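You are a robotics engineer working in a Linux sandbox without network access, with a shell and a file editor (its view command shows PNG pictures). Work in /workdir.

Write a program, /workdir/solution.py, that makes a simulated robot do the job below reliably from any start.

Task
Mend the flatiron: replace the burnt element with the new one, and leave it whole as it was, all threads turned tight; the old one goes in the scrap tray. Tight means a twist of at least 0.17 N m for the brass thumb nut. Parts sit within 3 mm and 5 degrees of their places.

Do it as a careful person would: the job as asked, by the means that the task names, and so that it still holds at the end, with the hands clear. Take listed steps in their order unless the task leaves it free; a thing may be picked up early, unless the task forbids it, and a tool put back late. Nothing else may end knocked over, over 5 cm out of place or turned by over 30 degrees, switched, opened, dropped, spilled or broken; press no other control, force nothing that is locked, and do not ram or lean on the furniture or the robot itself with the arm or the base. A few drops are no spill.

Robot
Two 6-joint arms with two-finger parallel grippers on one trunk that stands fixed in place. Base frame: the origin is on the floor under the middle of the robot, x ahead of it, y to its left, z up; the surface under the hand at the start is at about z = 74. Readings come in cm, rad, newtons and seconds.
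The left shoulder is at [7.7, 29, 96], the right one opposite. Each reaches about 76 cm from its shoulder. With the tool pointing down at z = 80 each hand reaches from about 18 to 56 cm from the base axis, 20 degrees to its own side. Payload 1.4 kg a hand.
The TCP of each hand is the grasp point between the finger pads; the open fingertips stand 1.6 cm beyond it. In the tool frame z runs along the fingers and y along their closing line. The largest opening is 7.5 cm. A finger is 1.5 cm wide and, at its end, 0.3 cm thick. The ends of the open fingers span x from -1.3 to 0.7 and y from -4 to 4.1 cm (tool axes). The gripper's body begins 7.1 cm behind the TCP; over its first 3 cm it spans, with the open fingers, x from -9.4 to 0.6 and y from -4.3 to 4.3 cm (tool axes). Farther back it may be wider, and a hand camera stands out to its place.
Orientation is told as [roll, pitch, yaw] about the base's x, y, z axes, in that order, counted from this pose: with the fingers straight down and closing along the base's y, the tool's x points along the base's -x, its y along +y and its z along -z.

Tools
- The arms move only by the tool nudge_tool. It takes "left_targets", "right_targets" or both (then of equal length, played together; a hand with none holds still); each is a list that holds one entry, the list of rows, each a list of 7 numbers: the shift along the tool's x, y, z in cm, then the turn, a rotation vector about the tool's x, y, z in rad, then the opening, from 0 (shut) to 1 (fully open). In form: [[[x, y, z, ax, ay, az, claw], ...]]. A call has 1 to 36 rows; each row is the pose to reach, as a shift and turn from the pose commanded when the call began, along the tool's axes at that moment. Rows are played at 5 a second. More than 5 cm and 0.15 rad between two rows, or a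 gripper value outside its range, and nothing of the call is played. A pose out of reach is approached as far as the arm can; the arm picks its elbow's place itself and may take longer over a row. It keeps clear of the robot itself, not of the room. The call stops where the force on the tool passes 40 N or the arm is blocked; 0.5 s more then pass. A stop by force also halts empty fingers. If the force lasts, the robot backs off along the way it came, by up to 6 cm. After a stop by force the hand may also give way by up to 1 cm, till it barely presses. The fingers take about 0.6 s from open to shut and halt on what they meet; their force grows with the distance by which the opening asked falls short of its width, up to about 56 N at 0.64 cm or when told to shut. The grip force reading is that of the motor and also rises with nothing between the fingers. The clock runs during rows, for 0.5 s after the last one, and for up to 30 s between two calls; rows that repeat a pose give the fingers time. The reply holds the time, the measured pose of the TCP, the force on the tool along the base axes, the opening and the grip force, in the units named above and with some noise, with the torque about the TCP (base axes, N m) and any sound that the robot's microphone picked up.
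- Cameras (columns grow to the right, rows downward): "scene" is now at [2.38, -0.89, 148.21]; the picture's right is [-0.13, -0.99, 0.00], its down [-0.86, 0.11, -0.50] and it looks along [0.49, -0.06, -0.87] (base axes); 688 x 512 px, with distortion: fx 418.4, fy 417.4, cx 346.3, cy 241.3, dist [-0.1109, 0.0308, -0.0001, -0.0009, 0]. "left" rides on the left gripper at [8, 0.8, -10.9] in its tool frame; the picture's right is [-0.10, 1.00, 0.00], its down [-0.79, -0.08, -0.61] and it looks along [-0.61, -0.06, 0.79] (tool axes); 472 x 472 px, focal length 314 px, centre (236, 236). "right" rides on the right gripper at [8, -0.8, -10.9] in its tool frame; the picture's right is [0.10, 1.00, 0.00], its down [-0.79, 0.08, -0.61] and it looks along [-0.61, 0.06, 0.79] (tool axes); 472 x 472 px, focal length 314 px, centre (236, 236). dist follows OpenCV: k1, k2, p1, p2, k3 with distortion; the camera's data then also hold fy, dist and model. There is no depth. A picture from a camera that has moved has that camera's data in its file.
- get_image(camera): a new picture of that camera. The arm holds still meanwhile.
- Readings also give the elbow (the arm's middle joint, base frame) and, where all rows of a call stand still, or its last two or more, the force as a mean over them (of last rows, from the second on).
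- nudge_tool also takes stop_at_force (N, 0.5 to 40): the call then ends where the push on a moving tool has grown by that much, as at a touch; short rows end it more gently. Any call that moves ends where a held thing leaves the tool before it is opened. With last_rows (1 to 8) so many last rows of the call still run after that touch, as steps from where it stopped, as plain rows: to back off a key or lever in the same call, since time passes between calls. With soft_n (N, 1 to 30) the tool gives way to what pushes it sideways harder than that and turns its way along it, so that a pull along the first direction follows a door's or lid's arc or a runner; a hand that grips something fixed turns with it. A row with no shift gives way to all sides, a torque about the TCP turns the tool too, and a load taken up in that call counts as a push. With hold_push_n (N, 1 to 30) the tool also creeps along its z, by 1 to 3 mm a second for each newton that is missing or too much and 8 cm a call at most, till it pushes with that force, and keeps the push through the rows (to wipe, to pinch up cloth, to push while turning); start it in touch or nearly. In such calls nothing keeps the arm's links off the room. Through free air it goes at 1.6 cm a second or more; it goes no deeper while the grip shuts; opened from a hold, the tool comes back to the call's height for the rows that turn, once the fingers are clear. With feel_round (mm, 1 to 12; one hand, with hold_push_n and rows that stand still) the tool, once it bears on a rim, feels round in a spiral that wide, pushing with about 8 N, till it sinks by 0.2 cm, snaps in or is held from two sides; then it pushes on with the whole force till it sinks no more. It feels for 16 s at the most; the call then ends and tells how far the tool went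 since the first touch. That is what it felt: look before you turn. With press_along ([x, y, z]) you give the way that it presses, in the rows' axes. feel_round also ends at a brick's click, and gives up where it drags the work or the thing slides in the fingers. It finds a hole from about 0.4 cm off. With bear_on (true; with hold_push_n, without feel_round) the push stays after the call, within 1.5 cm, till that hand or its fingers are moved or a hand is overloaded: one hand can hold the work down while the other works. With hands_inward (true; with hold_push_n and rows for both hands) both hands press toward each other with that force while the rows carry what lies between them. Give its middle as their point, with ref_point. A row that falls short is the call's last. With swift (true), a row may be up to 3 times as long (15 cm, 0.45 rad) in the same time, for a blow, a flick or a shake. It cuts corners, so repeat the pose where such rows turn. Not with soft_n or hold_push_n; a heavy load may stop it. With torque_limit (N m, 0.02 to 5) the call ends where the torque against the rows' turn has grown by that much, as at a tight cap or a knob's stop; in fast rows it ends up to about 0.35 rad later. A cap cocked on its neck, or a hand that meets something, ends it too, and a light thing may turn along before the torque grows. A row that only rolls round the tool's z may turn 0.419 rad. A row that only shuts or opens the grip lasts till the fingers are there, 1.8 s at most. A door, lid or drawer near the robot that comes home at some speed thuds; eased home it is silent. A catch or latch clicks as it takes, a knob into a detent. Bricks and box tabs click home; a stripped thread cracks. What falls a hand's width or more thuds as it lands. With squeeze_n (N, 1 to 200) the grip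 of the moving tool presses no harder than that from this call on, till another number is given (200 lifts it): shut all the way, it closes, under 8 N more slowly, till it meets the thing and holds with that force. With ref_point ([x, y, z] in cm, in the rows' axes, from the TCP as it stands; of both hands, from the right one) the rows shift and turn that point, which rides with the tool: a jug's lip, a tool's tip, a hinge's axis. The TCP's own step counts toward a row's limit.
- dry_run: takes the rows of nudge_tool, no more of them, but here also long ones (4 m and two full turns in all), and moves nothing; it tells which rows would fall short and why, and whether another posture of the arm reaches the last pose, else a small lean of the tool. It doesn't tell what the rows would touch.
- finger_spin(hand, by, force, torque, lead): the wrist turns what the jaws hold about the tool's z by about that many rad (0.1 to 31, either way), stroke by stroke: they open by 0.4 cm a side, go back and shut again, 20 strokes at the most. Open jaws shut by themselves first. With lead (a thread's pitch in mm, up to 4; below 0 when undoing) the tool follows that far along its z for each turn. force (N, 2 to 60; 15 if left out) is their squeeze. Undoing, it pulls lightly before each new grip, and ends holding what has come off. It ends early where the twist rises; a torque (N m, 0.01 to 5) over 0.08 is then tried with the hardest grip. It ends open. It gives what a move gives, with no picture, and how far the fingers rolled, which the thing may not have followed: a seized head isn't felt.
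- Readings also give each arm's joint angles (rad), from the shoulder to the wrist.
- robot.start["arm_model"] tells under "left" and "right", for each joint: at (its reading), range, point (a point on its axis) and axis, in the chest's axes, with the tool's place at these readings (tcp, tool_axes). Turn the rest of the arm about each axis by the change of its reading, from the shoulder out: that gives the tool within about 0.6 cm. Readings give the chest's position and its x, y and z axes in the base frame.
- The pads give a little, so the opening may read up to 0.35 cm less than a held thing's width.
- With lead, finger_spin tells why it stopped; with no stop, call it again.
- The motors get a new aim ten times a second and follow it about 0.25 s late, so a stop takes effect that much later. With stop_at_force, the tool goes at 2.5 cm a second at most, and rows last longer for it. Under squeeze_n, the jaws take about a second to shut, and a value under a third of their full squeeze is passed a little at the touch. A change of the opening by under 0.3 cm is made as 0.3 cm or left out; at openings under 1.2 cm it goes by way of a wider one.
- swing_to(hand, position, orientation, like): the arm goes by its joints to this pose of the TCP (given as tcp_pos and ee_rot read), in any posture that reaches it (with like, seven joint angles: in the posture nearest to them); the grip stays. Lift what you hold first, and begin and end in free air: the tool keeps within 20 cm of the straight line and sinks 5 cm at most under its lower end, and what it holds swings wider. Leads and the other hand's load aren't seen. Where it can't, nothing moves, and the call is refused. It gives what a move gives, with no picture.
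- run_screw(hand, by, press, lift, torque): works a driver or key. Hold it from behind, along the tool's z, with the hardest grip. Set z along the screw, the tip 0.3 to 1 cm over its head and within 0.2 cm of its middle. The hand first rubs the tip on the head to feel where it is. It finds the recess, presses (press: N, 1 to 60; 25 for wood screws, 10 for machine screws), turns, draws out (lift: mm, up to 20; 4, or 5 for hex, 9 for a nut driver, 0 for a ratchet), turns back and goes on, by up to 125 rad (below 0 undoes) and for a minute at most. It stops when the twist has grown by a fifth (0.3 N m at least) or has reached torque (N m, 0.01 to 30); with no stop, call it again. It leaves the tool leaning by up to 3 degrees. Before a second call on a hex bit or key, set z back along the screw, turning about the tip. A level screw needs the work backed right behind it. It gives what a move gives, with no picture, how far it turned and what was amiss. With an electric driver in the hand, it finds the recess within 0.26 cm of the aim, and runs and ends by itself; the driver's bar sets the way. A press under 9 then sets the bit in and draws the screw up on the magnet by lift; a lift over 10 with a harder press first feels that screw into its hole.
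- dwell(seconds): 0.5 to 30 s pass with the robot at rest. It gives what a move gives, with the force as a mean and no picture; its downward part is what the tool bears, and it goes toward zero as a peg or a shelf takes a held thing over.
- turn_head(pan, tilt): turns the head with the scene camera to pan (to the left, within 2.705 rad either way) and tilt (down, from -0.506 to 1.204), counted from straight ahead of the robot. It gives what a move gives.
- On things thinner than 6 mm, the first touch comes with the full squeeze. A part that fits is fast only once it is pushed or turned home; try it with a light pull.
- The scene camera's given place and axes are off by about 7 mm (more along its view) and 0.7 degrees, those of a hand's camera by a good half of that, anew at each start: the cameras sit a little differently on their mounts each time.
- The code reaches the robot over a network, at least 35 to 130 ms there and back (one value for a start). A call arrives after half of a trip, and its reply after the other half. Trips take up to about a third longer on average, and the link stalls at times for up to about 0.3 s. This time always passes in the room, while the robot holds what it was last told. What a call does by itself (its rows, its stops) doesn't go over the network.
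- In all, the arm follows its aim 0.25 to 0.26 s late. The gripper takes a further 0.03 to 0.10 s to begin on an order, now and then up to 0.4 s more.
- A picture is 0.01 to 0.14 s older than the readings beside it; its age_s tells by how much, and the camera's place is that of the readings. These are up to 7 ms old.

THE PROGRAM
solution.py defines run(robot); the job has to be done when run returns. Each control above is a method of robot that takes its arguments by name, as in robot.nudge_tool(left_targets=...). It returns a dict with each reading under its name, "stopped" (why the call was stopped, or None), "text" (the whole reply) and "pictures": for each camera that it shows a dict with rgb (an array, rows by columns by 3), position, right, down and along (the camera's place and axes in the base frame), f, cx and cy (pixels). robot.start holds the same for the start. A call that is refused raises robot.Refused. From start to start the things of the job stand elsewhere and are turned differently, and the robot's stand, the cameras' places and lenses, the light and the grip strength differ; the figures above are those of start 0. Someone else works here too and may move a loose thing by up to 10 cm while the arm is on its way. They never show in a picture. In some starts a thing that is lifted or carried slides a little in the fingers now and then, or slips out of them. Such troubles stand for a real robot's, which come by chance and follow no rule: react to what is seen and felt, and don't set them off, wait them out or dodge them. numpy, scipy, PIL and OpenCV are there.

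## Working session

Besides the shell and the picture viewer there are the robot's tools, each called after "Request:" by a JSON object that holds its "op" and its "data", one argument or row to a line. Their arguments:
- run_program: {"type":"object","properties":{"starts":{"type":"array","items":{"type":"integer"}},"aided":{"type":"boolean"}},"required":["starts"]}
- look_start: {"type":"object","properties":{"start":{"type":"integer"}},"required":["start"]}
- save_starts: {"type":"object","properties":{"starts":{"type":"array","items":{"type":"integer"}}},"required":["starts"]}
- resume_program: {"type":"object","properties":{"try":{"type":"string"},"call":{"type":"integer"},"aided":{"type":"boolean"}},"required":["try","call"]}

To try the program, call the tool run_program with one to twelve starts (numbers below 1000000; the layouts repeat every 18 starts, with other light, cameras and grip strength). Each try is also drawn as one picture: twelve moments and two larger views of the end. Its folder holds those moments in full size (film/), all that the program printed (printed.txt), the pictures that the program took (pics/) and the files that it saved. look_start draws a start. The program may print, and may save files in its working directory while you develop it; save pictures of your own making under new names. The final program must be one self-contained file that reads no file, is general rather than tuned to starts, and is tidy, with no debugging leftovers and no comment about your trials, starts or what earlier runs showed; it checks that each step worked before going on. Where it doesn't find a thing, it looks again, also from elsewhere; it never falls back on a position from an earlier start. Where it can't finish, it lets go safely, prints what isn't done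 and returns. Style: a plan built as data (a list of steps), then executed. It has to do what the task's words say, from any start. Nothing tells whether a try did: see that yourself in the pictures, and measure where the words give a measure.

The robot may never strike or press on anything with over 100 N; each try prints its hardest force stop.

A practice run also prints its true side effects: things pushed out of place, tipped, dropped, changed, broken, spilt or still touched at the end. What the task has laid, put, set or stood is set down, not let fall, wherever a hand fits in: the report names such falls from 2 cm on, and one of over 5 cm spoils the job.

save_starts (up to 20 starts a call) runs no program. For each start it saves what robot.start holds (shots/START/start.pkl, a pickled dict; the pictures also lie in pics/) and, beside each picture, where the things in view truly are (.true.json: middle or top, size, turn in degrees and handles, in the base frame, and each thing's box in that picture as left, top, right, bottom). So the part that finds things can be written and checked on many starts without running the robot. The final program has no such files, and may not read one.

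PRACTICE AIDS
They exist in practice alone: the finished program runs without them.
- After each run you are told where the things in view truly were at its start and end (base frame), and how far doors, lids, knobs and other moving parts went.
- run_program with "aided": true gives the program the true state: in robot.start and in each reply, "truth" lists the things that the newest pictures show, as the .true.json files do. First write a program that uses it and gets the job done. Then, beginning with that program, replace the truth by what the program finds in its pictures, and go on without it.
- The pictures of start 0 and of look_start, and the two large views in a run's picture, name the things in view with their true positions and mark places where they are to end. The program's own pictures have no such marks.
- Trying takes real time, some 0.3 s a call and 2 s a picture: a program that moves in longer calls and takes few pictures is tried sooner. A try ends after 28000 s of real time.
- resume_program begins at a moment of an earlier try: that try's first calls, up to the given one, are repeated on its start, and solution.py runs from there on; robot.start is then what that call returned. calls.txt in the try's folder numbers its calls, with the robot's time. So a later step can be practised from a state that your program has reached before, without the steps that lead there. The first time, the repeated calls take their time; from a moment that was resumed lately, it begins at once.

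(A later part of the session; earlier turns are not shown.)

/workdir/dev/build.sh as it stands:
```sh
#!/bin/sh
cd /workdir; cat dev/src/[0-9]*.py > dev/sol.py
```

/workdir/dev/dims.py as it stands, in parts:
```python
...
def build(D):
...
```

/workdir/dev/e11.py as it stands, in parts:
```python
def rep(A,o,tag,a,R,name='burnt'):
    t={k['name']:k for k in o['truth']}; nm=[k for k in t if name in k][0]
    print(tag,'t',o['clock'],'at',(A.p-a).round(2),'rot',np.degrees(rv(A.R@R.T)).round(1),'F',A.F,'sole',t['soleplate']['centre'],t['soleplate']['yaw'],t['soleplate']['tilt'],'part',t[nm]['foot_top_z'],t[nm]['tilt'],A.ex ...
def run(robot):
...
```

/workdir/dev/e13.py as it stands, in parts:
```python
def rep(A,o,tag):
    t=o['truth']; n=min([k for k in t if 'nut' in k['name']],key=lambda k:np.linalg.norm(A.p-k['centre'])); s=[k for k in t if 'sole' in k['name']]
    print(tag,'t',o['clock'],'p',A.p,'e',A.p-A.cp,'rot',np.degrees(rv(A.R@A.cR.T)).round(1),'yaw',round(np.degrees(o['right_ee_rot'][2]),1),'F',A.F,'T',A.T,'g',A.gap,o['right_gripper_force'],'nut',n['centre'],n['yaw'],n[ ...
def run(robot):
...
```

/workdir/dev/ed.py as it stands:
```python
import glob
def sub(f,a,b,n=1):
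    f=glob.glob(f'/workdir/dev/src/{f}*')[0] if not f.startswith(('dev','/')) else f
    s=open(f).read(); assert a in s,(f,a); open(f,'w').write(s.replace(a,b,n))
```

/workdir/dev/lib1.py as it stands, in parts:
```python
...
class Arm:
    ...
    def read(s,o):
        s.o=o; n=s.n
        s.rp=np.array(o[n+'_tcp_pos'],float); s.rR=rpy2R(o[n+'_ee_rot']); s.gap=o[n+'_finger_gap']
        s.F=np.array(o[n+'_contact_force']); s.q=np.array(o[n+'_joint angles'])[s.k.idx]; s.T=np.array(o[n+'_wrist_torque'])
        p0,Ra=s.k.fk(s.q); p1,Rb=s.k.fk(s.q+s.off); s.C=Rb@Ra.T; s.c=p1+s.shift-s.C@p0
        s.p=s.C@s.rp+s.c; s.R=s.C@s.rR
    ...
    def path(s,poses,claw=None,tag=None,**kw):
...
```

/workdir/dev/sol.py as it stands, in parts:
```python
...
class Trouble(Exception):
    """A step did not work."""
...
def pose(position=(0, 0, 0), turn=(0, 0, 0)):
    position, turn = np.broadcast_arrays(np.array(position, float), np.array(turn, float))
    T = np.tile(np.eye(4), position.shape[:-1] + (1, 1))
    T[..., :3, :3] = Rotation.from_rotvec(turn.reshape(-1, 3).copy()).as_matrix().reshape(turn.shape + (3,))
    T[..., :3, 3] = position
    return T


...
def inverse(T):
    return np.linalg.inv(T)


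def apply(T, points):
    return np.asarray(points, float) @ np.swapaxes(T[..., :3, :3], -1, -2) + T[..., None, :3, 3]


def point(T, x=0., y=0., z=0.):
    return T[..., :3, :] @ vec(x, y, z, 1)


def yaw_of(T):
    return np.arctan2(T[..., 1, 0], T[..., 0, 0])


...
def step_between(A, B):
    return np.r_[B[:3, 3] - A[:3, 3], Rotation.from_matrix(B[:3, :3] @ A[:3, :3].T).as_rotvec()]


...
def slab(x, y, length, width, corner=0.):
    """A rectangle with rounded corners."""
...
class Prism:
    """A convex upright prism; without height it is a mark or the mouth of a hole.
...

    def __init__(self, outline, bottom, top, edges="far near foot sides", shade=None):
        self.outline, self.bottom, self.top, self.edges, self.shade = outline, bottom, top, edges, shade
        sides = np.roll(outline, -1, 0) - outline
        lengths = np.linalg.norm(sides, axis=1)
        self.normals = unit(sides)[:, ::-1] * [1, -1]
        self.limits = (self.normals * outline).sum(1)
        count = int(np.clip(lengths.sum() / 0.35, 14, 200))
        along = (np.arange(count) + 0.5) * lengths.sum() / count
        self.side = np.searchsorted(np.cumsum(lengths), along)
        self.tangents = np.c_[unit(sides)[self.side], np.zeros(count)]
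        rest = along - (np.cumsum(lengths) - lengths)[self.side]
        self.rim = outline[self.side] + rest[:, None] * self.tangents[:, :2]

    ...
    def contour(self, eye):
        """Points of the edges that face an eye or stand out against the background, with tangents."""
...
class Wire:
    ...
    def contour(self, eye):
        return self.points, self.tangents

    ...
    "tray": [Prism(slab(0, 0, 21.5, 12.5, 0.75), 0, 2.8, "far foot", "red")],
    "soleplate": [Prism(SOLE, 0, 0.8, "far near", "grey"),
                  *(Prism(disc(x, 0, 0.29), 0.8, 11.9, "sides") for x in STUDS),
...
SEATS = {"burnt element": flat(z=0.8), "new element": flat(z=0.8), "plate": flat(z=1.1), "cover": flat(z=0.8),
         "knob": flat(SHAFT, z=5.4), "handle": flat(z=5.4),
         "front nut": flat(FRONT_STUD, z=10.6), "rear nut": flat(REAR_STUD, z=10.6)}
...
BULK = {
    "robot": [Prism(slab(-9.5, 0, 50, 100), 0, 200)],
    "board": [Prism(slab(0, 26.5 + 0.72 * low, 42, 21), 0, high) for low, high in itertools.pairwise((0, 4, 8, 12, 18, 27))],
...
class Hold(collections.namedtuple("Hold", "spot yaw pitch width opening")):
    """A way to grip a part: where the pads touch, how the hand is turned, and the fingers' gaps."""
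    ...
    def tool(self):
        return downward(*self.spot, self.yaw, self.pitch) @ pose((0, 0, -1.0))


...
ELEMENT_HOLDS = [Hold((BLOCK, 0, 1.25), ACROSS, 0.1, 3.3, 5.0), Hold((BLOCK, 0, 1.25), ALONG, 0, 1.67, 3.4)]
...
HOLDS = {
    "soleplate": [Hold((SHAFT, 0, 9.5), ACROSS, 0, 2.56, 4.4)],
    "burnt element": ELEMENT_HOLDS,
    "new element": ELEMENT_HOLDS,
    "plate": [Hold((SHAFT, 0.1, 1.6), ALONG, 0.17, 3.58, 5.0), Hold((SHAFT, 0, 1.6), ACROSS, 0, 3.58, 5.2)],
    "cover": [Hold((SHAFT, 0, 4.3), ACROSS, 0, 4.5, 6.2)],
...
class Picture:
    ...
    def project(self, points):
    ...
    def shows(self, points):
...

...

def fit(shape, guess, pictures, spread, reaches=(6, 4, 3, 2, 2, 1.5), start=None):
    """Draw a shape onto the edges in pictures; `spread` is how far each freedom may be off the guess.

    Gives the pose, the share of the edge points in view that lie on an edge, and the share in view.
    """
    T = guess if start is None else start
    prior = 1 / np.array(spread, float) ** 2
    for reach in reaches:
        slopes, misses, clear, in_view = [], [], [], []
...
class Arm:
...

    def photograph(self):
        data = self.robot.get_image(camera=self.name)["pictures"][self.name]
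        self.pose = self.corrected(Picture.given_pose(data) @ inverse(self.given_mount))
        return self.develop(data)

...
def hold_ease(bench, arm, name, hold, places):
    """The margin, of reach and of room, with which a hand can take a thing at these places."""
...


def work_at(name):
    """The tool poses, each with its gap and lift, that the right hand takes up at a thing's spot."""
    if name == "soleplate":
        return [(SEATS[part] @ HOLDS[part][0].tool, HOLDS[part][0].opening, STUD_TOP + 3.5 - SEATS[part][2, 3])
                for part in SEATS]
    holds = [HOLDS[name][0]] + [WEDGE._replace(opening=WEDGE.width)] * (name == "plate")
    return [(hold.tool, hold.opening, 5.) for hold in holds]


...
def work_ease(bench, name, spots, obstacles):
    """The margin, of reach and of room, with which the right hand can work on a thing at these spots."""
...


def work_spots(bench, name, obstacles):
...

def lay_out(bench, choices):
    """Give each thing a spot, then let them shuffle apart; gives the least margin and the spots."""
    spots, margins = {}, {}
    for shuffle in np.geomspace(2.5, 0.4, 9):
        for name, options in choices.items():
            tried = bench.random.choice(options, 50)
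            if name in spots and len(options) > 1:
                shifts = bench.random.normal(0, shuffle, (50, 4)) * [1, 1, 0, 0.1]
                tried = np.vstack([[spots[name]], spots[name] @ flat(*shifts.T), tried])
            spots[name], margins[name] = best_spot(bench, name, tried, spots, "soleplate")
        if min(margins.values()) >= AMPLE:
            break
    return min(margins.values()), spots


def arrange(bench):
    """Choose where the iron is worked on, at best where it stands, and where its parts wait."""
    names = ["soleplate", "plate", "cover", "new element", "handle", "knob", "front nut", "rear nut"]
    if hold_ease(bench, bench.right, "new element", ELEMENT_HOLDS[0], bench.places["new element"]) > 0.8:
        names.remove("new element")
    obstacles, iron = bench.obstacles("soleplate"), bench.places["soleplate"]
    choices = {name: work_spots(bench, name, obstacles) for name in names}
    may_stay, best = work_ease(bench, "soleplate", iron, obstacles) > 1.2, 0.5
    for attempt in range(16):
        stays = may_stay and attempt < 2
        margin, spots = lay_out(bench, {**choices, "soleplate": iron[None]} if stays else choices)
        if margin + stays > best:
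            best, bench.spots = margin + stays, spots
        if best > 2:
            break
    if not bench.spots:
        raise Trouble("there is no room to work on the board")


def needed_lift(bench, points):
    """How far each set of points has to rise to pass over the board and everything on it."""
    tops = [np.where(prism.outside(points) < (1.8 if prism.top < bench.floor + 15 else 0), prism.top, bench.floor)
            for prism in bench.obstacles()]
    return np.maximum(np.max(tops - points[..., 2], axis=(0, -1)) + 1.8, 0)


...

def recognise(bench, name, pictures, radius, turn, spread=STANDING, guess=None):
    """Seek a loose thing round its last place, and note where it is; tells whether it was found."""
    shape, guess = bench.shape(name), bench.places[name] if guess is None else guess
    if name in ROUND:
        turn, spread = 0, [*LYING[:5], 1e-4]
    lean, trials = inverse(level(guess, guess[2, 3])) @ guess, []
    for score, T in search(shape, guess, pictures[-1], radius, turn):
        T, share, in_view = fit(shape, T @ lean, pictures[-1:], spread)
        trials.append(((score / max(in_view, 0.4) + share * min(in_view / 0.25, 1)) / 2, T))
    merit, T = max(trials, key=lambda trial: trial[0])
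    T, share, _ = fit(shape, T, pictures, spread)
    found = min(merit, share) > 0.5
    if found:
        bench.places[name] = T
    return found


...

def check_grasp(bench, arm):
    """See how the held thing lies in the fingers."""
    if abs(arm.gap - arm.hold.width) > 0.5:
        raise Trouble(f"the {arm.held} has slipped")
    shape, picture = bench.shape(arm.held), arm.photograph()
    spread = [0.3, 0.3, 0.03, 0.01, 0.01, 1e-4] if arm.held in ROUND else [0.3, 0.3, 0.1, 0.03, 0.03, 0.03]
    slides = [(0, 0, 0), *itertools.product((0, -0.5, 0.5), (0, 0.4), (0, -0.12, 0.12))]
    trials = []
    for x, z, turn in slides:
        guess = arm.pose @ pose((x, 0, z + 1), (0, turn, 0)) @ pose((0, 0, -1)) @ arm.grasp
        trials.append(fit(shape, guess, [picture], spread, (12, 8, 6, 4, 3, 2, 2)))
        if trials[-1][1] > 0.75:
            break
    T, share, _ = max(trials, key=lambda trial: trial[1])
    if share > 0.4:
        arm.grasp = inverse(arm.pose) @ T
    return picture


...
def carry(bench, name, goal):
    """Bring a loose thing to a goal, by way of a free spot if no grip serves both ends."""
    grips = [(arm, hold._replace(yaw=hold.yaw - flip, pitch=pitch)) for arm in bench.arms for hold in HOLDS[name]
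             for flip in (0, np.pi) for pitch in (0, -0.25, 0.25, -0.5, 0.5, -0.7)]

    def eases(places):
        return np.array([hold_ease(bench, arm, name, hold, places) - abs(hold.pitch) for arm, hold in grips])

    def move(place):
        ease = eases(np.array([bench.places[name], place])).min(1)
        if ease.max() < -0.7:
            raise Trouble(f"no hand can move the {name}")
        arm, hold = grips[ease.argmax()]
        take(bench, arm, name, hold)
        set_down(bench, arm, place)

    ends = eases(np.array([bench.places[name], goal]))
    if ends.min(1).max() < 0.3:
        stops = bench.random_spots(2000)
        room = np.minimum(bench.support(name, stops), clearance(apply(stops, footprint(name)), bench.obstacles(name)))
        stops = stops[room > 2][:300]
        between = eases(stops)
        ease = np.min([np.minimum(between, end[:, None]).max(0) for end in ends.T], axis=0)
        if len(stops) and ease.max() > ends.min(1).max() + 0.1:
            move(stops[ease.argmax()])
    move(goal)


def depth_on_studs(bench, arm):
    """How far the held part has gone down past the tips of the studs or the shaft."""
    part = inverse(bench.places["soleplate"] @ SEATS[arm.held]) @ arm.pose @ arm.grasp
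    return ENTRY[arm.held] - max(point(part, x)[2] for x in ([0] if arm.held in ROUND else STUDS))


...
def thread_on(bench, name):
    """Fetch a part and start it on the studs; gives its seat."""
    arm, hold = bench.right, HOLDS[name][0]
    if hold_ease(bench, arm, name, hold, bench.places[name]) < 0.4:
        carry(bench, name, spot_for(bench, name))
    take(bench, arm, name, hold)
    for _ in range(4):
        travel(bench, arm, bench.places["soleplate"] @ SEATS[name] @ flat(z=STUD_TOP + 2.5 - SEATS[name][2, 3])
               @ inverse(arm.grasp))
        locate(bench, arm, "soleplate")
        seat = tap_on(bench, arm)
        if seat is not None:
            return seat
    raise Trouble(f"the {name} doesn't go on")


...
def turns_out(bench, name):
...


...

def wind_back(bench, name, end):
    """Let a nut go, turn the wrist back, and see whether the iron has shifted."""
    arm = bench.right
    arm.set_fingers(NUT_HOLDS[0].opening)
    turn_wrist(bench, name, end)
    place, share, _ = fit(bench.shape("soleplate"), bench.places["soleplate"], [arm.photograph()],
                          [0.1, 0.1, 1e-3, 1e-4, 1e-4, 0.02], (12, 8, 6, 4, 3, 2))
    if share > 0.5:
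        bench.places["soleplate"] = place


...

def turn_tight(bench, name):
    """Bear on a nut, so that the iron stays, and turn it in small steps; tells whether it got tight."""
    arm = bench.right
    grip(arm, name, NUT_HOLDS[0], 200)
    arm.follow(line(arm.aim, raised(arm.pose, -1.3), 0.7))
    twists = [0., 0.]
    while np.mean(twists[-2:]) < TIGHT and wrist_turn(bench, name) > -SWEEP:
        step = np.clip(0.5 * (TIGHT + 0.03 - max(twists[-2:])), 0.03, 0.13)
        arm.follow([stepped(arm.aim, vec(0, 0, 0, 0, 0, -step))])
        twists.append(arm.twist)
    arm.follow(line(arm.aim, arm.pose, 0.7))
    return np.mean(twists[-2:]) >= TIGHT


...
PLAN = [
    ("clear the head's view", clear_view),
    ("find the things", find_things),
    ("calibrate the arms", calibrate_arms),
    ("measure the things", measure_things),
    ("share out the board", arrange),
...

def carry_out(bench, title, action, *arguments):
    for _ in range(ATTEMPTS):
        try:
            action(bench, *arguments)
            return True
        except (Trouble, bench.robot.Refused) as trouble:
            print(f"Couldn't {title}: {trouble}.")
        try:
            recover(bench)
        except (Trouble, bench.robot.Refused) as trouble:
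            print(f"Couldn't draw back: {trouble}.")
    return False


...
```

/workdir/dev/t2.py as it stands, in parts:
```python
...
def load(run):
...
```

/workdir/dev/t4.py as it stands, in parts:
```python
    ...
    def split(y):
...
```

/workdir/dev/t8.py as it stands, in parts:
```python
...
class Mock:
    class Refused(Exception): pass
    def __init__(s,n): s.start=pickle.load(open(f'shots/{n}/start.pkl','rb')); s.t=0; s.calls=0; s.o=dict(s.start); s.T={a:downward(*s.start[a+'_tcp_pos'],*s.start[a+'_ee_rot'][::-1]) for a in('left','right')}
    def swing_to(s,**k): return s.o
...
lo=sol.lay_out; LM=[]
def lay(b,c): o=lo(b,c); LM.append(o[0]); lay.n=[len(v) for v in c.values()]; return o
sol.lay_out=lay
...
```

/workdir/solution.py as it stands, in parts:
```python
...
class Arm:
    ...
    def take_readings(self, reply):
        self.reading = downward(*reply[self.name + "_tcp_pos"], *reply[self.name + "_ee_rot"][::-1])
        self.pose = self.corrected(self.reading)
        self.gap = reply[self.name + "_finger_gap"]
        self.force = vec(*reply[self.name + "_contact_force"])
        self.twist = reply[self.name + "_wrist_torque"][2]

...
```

```bash
cd /workdir; python - <<'EOF'
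import sys; sys.path.insert(0,'dev')
from ed import sub
sub('25','[Prism(slab(-9.5, 0, 50, 100), 0, 200)]','[Prism(slab(-10, 0, 50, 90), 0, 90), Prism(slab(-12.5, 0, 50, 74), 90, 200)]')
sub('50','''def lay_out(bench, choices):''','''def lay_out(bench, choices, fixed):''')
sub('50','''    spots, margins = {}, {}
''','''    spots, margins = dict(fixed), {}
''')
sub('50','''        for name, options in choices.items():
            tried = bench.random.choice(options, 50)
            if name in spots and len(options) > 1:''','''        for name in (name for name in choices if name not in fixed):
            tried = bench.random.choice(choices[name], 50)
            if name in spots:''')
s=open('dev/src/50_bench.py').read()
a=s.index('def arrange'); b=s.index('def needed_lift')
s=s[:a]+'''def arrange(bench):
    """Choose where the iron is worked on, at best where it stands, and where its parts wait."""
    obstacles, iron, element = bench.obstacles("soleplate"), bench.places["soleplate"], bench.places["new element"]
    choices = {name: work_spots(bench, name, obstacles)
               for name in ("soleplate", "plate", "cover", "new element", "handle", "knob", "front nut", "rear nut")}
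    for name in ("soleplate", "new element"):
        eases = grip_eases(bench, name, np.array([bench.places[name], *choices[name][:300]]))
        direct = np.minimum(eases[:, :1], eases[:, 1:]).max(0)
        choices[name] = choices[name][:300][direct > direct.max() - 0.6]
    at_hand = hold_ease(bench, bench.right, "new element", ELEMENT_HOLDS[0], element) > 0.5
    may_stay, best = work_ease(bench, "soleplate", iron, obstacles) > 1, 0.5
    for attempt in range(16):
        stays = may_stay and attempt < 2
        margin, spots = lay_out(bench, choices, dict([("new element", element)] * int(at_hand)
                                                     + [("soleplate", iron)] * int(stays)))
        if margin + stays / 2 > best:
            best, bench.spots = margin + stays / 2, spots
        if best > 2:
            break
    if not bench.spots:
        raise Trouble("there is no room to work on the board")


'''+s[b:]
open('dev/src/50_bench.py','w').write(s)
sub('50','def work_at(name):','''def grips(bench, name):
    return [(arm, hold._replace(yaw=hold.yaw - flip, pitch=pitch)) for arm in bench.arms for hold in HOLDS[name]
            for flip in (0, np.pi) for pitch in (0, -0.25, 0.25, -0.5, 0.5, -0.7)]


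def grip_eases(bench, name, places):
    """How well each grip suits each place; upright grips are liked best."""
    return np.array([hold_ease(bench, arm, name, hold, places) - abs(hold.pitch) for arm, hold in grips(bench, name)])


def work_at(name):''')
sub('70','''    grips = [(arm, hold._replace(yaw=hold.yaw - flip, pitch=pitch)) for arm in bench.arms for hold in HOLDS[name]
             for flip in (0, np.pi) for pitch in (0, -0.25, 0.25, -0.5, 0.5, -0.7)]

    def eases(places):
        return np.array([hold_ease(bench, arm, name, hold, places) - abs(hold.pitch) for arm, hold in grips])

''','')
sub('70','eases(np.array([bench.places[name], place]))','grip_eases(bench, name, np.array([bench.places[name], place]))')
sub('70','grips[ease','grips(bench, name)[ease')
sub('70','ends = eases(','ends = grip_eases(bench, name, ')
sub('70','between = eases(','between = grip_eases(bench, name, ')
sub('70','bench.places[name]) < 0.4:','bench.places[name]) < -0.1:')
EOF
cat > dev/dbg.py <<'EOF'


# ================= dev layer =================
import pickle, time, base64, traceback, sys
np.set_printoptions(precision=2, suppress=True, linewidth=250)
class D: n=0; t0=time.time(); clock=0; pic=0; truth=[]; f=None; recs=[]; bench=None; step=''
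def log(*a):
    if D.f is None: D.f=open('log.txt','w')
    print(f'{D.n:4d} {D.clock:6.1f}',*a,file=D.f,flush=True)
def pp(T): return f'[{T[0,3]:.2f} {T[1,3]:.2f} {T[2,3]:.2f} y{np.degrees(yaw_of(T)):.1f} t{np.degrees(T[:2,2]).round(1)}]'
def ss(s): return f'{s[:3]}{np.degrees(s[3:]).round(1)}'
def tlog(*names):
    for t in D.truth or []:
        if not names or any(n.split()[-1] in t['name'] for n in names):
            if 'leaflet' not in t['name']: log('      T',t['name'],t.get('centre'),t['yaw'],t.get('tilt'),t.get('foot_top_z'))
class Proxy:
    def __init__(s,r): s.r=r; s.start=r.start; s.Refused=r.Refused
    def __getattr__(s,k):
        def call(**kw):
            D.n+=1; o=getattr(s.r,k)(**kw); D.clock=o.get('clock',D.clock); D.truth=o.get('truth')
            x=[l for l in o['text'].split('\n') if l and not l.startswith(('clock','left','right','chest','head','truth'))]
            if x and k!='get_image': log('   TEXT',x)
            return o
        return call
def overlay(tag,pictures,items):
    ims=[]
    for P in pictures[:3]:
        s=1.5; im=cv2.resize((255*(P.rgb/255)**.7).astype(np.uint8)[...,::-1],None,fx=s,fy=s)
        for shape,T in items:
            p=apply(T,contour(shape,point(inverse(T)@P.eye))[0])
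            if len(p):
                for a in (P.project(p[P.shows(p)])+.5)*s-.5: cv2.circle(im,tuple((a*16).astype(int)),14,(0,255,0),-1,cv2.LINE_AA,4)
        ims.append(im[::-1,::-1] if im.shape[0]==im.shape[1] else im)
    D.pic+=1; nm=f'o{D.n:04d}_{tag.replace(" ","_")}'; cv2.imwrite(nm+'.jpg',np.hstack(ims),[1,80]); return nm
def state(b): return dict(bench={k:v for k,v in vars(b).items() if k not in('robot','arms','left','right')},arms={a.name:{k:(tuple(v) if isinstance(v,Hold) else v) for k,v in vars(a).items() if k!='robot'} for a in b.arms},n=D.n)
def wrapf(owner,name):
    def deco(g):
        f=getattr(owner,name) if owner else globals()[name]
        w=lambda *a,**k:g(f,*a,**k)
        setattr(owner,name,w) if owner else globals().__setitem__(name,w)
    return deco
@wrapf(Arm,'follow')
def _(f,a,aims,**k):
    try: f(a,aims,**k)
    finally: log('  ',a.name[0],'/'.join(x.name for x in traceback.extract_stack()[-9:-2] if x.name[0] not in '_<')[-38:],len(aims),pp(a.pose),'lag',ss(step_between(a.aim,a.pose)),'F',a.reply[a.name+'_contact_force'],'tw',a.twist,'g',a.gap,a.reply[a.name+'_gripper_force'])
@wrapf(Arm,'photograph')
def _(f,a):
    P=f(a); P.n=D.n; b=D.bench
    with open('shots.pkl','ab') as o: pickle.dump(dict(n=D.n,arm=a.name,step=D.step,eye=P.eye,tool=P.tool,gap=a.gap,f=P.focal[0],held=a.held,grasp=a.grasp,places=b.places,carrier=b.carrier,seats=b.seats,truth=D.truth),o)
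    return P
@wrapf(None,'fit')
def _(f,*a,**k): o=f(*a,**k); D.recs.append(o); return o
@wrapf(None,'search')
def _(f,*a,**k): o=f(*a,**k); D.scores=[s for s,_ in o]; return o
@wrapf(None,'recognise')
def _(f,b,name,pics,*a,**k):
    D.recs=[]; old=b.places.get(name,np.eye(4)); t=time.process_time(); ok=f(b,name,pics,*a,**k); T=D.recs[-1][0]
    log('SEE',name,ok,pp(T),'d',ss(step_between(old,T)),'score',np.array(D.scores),'share',np.array([r[1] for r in D.recs]),'view',np.array([r[2] for r in D.recs]),f'{time.process_time()-t:.1f}s',overlay('see '+name,pics,[(b.shape(name),T)])); tlog(name); return ok
@wrapf(None,'check_grasp')
def _(f,b,a):
    D.recs=[]; old=a.grasp; P=f(b,a)
    log('GRASP',a.held,'d',ss(step_between(old,a.grasp)),'nom',ss(step_between(inverse(a.hold.tool),a.grasp)),'share',np.array([r[1] for r in D.recs]),pp(a.pose@a.grasp),overlay('grasp '+a.held,[P],[(b.shape(a.held),P.tool@a.grasp)])); tlog(a.held); return P
@wrapf(None,'sits')
def _(f,b,name,pics):
    ok=f(b,name,pics); c=b.carrier[name]; T,q,v=D.recs[-1]
    log('SITS',name,ok,ss(step_between(b.places[c]@b.seats[name],T@b.seats[name])),round(q,2),round(v,2),overlay('sits '+name,pics,[(b.shape(c,name),T)])); tlog(name,'soleplate'); return ok
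@wrapf(None,'depth_on_studs')
def _(f,b,a):
    d=f(b,a)
    if getattr(D,'dn',0)!=D.n: D.dn=D.n; log('DEPTH',a.held,round(d,2),pp(inverse(b.places['soleplate']@SEATS[a.held])@a.pose@a.grasp)); tlog(a.held,'soleplate')
    return d
@wrapf(None,'lower')
def _(f,a,place,*x):
    try: return f(a,place,*x)
    finally: log('LOWER',a.held,pp(inverse(place)@a.pose@a.grasp)); tlog(a.held,'soleplate')
@wrapf(None,'wind_back')
def _(f,b,name,*x):
    o=f(b,name,*x); log('WIND',name,round(turns_out(b,name),2),pp(b.places['soleplate']),np.array(D.recs[-1][1:])); tlog(name,'soleplate'); return o
@wrapf(None,'turn_tight')
def _(f,b,name):
    tlog(name); o=f(b,name); log('TIGHT',name,o); tlog(name,'soleplate'); return o
@wrapf(None,'recover')
def _(f,b,*x):
    log('RECOVER'); tlog(); D.fails=getattr(D,'fails',0)+1
    if D.fails>MAXFAIL: raise KeyboardInterrupt
    return f(b,*x)
@wrapf(Trouble,'__init__')
def _(f,s,*a): f(s,*a); log('TROUBLE',*a)
@wrapf(None,'carry_out')
def _(f,b,title,*x):
    D.bench=b; D.step=title; k=TITLES.index(title); log('STEP',k,title,int(time.time()-D.t0)); pickle.dump(state(b),open(f'state{k}.pkl','wb'))
    if k==STOP: raise KeyboardInterrupt
    if k==5: log('SPOTS',{n:pp(T) for n,T in b.spots.items()},[np.degrees(a.offsets) for a in b.arms])
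    return f(b,title,*x)
TITLES=[s[0] for s in PLAN]
@wrapf(None,'run')
def _(f,robot):
    r=Proxy(robot)
    if RESUME:
        k,st,start=pickle.loads(base64.b64decode(RESUME)); r.start=start; D.n=st['n']; del PLAN[:k]
        for c in start['pictures'].values(): c['rgb']=np.zeros(c['rgb'],np.uint8)
        @wrapf(Bench,'__init__')
        def _(g,b,robot):
            g(b,robot); vars(b).update(st['bench'])
            for a in b.arms: vars(a).update(st['arms'][a.name]); a.hold=a.hold and Hold(*a.hold)
    else: pickle.dump(robot.start,open('start.pkl','wb'))
    try: f(r)
    except KeyboardInterrupt: print('dev stop at',D.step)
    except Exception: log(traceback.format_exc()); print('CRASH',D.step,traceback.format_exc()[-300:])
    log('END',int(time.time()-D.t0))
EOF
cat > dev/mk.py <<'EOF'
# python dev/mk.py [stop=K] [fail=N] [resume=run:step]  -> solution.py with dev layer
import sys,os,pickle,base64
o=dict(a.split('=') for a in sys.argv[1:]); os.system('sh /workdir/dev/build.sh'); R=None
if 'resume' in o:
    run,k=o['resume'].split(':'); st=pickle.load(open(f'runs/{run}/state{k}.pkl','rb')); start=pickle.load(open(f'runs/{o.get("base",run)}/start.pkl','rb'))
    for c in start['pictures'].values(): c['rgb']=c['rgb'].shape
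    R=base64.b64encode(pickle.dumps((int(k),st,start))); print('resume call',st['n'])
open('solution.py','w').write(open('dev/sol.py').read()+f'\nSTOP={o.get("stop")}; MAXFAIL={o.get("fail",99)}; RESUME={R}\n'+open('dev/dbg.py').read()+(open(o['extra']).read() if 'extra' in o else ''))
EOF
sh dev/build.sh; export OMP_NUM_THREADS=1 OPENBLAS_NUM_THREADS=1; time (python dev/t8.py 1 6 7 8 2>&1 | tail -12 | cut -c1-250 & python dev/t8.py 11 14 17 2>&1 | tail -12| cut -c1-250; wait); python dev/mk.py stop=7 fail=1
```

```text
  File "/workdir/dev/t8.py", line 47, in <module>
    for n in sys.argv[1:]: main(int(n))
                           ~~~~^^^^^^^^
  File "/workdir/dev/t8.py", line 42, in main
    f(b,*args)
    ~^^^^^^^^^
  File "/workdir/dev/sol.py", line 897, in arrange
    margin, spots = lay_out(bench, choices, dict([("new element", element)] * int(at_hand)
                    ~~~~~~~^^^^^^^^^^^^^^^^^^^^^^^^^^^^^^^^^^^^^^^^^^^^^^^^^^^^^^^^^^^^^^^
                                                 + [("soleplate", iron)] * int(stays)))
                                                 ^^^^^^^^^^^^^^^^^^^^^^^^^^^^^^^^^^^^^^
TypeError: lay() takes 2 positional arguments but 3 were given
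  File "/workdir/dev/t8.py", line 47, in <module>
    for n in sys.argv[1:]: main(int(n))
                           ~~~~^^^^^^^^
  File "/workdir/dev/t8.py", line 42, in main
    f(b,*args)
    ~^^^^^^^^^
  File "/workdir/dev/sol.py", line 897, in arrange
    margin, spots = lay_out(bench, choices, dict([("new element", element)] * int(at_hand)
                    ~~~~~~~^^^^^^^^^^^^^^^^^^^^^^^^^^^^^^^^^^^^^^^^^^^^^^^^^^^^^^^^^^^^^^^
                                                 + [("soleplate", iron)] * int(stays)))
                                                 ^^^^^^^^^^^^^^^^^^^^^^^^^^^^^^^^^^^^^^
TypeError: lay() takes 2 positional arguments but 3 were given
real	0m2.883s
user	0m4.935s
sys	0m0.605s
```

```bash
cd /workdir; sed -i 's/def lay(b,c): o=lo(b,c)/def lay(b,c,x): o=lo(b,c,x)/' dev/t8.py; export OMP_NUM_THREADS=1 OPENBLAS_NUM_THREADS=1; time (python dev/t8.py 1 6 7 8 2>&1 | tail -12 | cut -c1-250 & python dev/t8.py 11 14 17 2>&1 | tail -12| cut -c1-250; wait)
```

```text
1 924 628 arr 2s 1 1.9 [300, 848, 894, 125] iron [ 35.2 -12.1] -50 burn:r0.0/0.5 burn:l0.0/-0.7
6 943 645 arr 3s 1 2.4 [300, 919, 951, 131] iron [ 34.1 -23.9] -85 sole:r3.1/0 burn:l0.0/0 sole:r3.1/0
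7 967 663 arr 21s 16 2.0 [241, 937, 1078, 152] iron [ 37.6 -31.8] -117 sole:r3.1/-0.25 burn:r3.1/-0.5 burn:l1.6/-0.5 sole:r3.1/-0.25
8 952 651 arr 10s 9 2.1 [251, 776, 987, 218] iron [ 27.9 -11.4] -95 sole:l0.0/-0.25 burn:l3.1/0 sole:l0.0/-0.25
11 922 646 arr 2s 1 2.5 [300, 752, 810, 107] iron [ 26.8 -29.3] -99 sole:r3.1/0 burn:l0.0/0 sole:r3.1/0
14 889 611 arr 19s 16 1.4 [144, 559, 768, 88] iron [ 31.8 -14.1] -76 sole:r3.1/-0.25 !! scrap the burnt element: no hand can move the burnt element
17 997 682 arr 20s 16 1.4 [126, 899, 1144, 118] iron [ 39.8 -27.1] -114 sole:r3.1/-0.25 new :r1.6/-0.5 burn:r0.0/0 burn:l1.6/-0.5 sole:r3.1/-0.25
real	0m53.678s
user	1m44.690s
sys	0m1.229s
```

Request:
{"op": "run_program", "data": {
  "starts": [0,8,14],
  "aided": true
}}

```text
start 0: the program ran to its end; ended at 306 s after 197 calls; force stops 0; side effects: none; picture: runs/017_start0/film.png
truly, at the start (base frame, cm): soleplate middle [40.8, -5.1, 80.9], turned -92.0 degrees; new element middle [43.9, -39.2, 76.6], turned -91.0 degrees; chrome cover middle [40.8, -5.1, 78.0], turned -92.0 degrees; red heat knob middle [40.8, -4.1, 80.9], turned -92.0 degrees; black iron handle middle [40.8, -3.9, 82.9], turned -92.0 degrees; brass thumb nut middle [40.9, 0.6, 86.3], turned -92.0 degrees; brass thumb nut middle [40.7, -8.8, 86.3], turned -92.0 degrees; scrap top [43.5, 20.1, 75.3], turned -91.0 degrees; iron repair board middle [34.2, -8.8, 74.8], turned -91.0 degrees; scrap tray middle [43.5, 20.1, 76.3], turned -91.0 degrees; iron leaflet middle [59.9, -9.1, 87.3], turned -91.0 degrees
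truly, at the end (base frame, cm): soleplate middle [27.7, -16.8, 80.9], turned -111.0 degrees; new element middle [43.9, -39.2, 76.6], turned -91.0 degrees; chrome cover middle [27.7, -16.8, 78.0], turned -111.0 degrees; red heat knob middle [28.0, -15.9, 80.9], turned -111.0 degrees; black iron handle middle [28.1, -15.7, 82.9], turned -111.0 degrees; brass thumb nut middle [29.7, -11.5, 86.3], turned -111.0 degrees; brass thumb nut middle [28.7, -0.4, 75.7], turned -48.0 degrees; scrap top [43.5, 20.1, 75.3], turned -91.0 degrees; iron repair board middle [34.2, -8.8, 74.8], turned -91.0 degrees; scrap tray middle [43.5, 20.1, 76.3], turned -91.0 degrees; iron leaflet middle [59.9, -9.1, 87.3], turned -91.0 degrees
dev stop at undo the rear nut

start 8: the program ran to its end; ended at 311 s after 201 calls; force stops 0; side effects: none; picture: runs/017_start8/film.png
truly, at the start (base frame, cm): soleplate middle [45.9, 2.5, 80.9], turned -98.0 degrees; new element middle [47.0, -32.7, 76.6], turned -94.0 degrees; chrome cover middle [45.9, 2.5, 78.0], turned -98.0 degrees; red heat knob middle [46.1, 3.4, 80.9], turned -98.0 degrees; black iron handle middle [46.1, 3.6, 82.9], turned -98.0 degrees; brass thumb nut middle [46.7, 8.0, 86.3], turned -98.0 degrees; brass thumb nut middle [45.4, -1.3, 86.3], turned -98.0 degrees; scrap top [50.6, 26.5, 75.3], turned -94.0 degrees; iron repair board middle [39.3, -1.7, 74.8], turned -94.0 degrees; scrap tray middle [50.6, 26.5, 76.3], turned -94.0 degrees; iron leaflet middle [65.0, -3.7, 87.3], turned -94.0 degrees
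truly, at the end (base frame, cm): soleplate middle [28.5, -34.5, 80.9], turned -141.0 degrees; new element middle [47.0, -32.7, 76.6], turned -94.0 degrees; chrome cover middle [28.5, -34.5, 78.0], turned -141.0 degrees; red heat knob middle [29.3, -33.9, 80.9], turned -141.0 degrees; black iron handle middle [29.4, -33.7, 82.9], turned -141.0 degrees; brass thumb nut middle [32.9, -30.9, 86.3], turned -141.0 degrees; brass thumb nut middle [27.1, -2.4, 75.7], turned -108.0 degrees; scrap top [50.6, 26.5, 75.3], turned -94.0 degrees; iron repair board middle [39.3, -1.7, 74.8], turned -94.0 degrees; iron leaflet middle [65.0, -3.7, 87.3], turned -94.0 degrees; scrap tray middle [50.6, 26.5, 76.3], turned -94.0 degrees
dev stop at undo the rear nut

start 14: the program ran to its end; ended at 126 s after 92 calls; force stops 0; side effects: none; picture: runs/017_start14/film.png
truly, at the start (base frame, cm): soleplate middle [42.7, -3.7, 80.9], turned -140.0 degrees; new element middle [26.8, -38.0, 76.6], turned -138.0 degrees; chrome cover middle [42.7, -3.7, 78.0], turned -140.0 degrees; red heat knob middle [43.4, -3.1, 80.9], turned -140.0 degrees; black iron handle middle [43.6, -2.9, 82.9], turned -140.0 degrees; brass thumb nut middle [47.0, 0.0, 86.3], turned -140.0 degrees; brass thumb nut middle [39.8, -6.1, 86.3], turned -140.0 degrees; scrap top [70.3, 2.2, 75.3], turned -138.0 degrees; iron repair board middle [42.7, -10.4, 74.8], turned -138.0 degrees; iron leaflet middle [59.8, -29.5, 87.3], turned -138.0 degrees
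truly, at the end (base frame, cm): soleplate middle [42.7, -3.7, 80.9], turned -140.0 degrees; new element middle [26.8, -38.0, 76.6], turned -138.0 degrees; chrome cover middle [42.7, -3.7, 78.0], turned -140.0 degrees; red heat knob middle [43.4, -3.1, 80.9], turned -140.0 degrees; black iron handle middle [43.6, -2.9, 82.9], turned -140.0 degrees; brass thumb nut middle [47.0, 0.0, 86.3], turned -140.0 degrees; brass thumb nut middle [39.8, -6.1, 86.3], turned -140.0 degrees; scrap top [70.3, 2.2, 75.3], turned -138.0 degrees; iron repair board middle [42.7, -10.4, 74.8], turned -138.0 degrees; iron leaflet middle [59.8, -29.5, 87.3], turned -138.0 degrees; scrap tray middle [70.3, 2.2, 76.3], turned -138.0 degrees
Couldn't measure the things: the right hand has no free way.
Couldn't draw back: the right hand has no free way.
Couldn't measure the things: the right hand has no free way.
dev stop at measure the things
```

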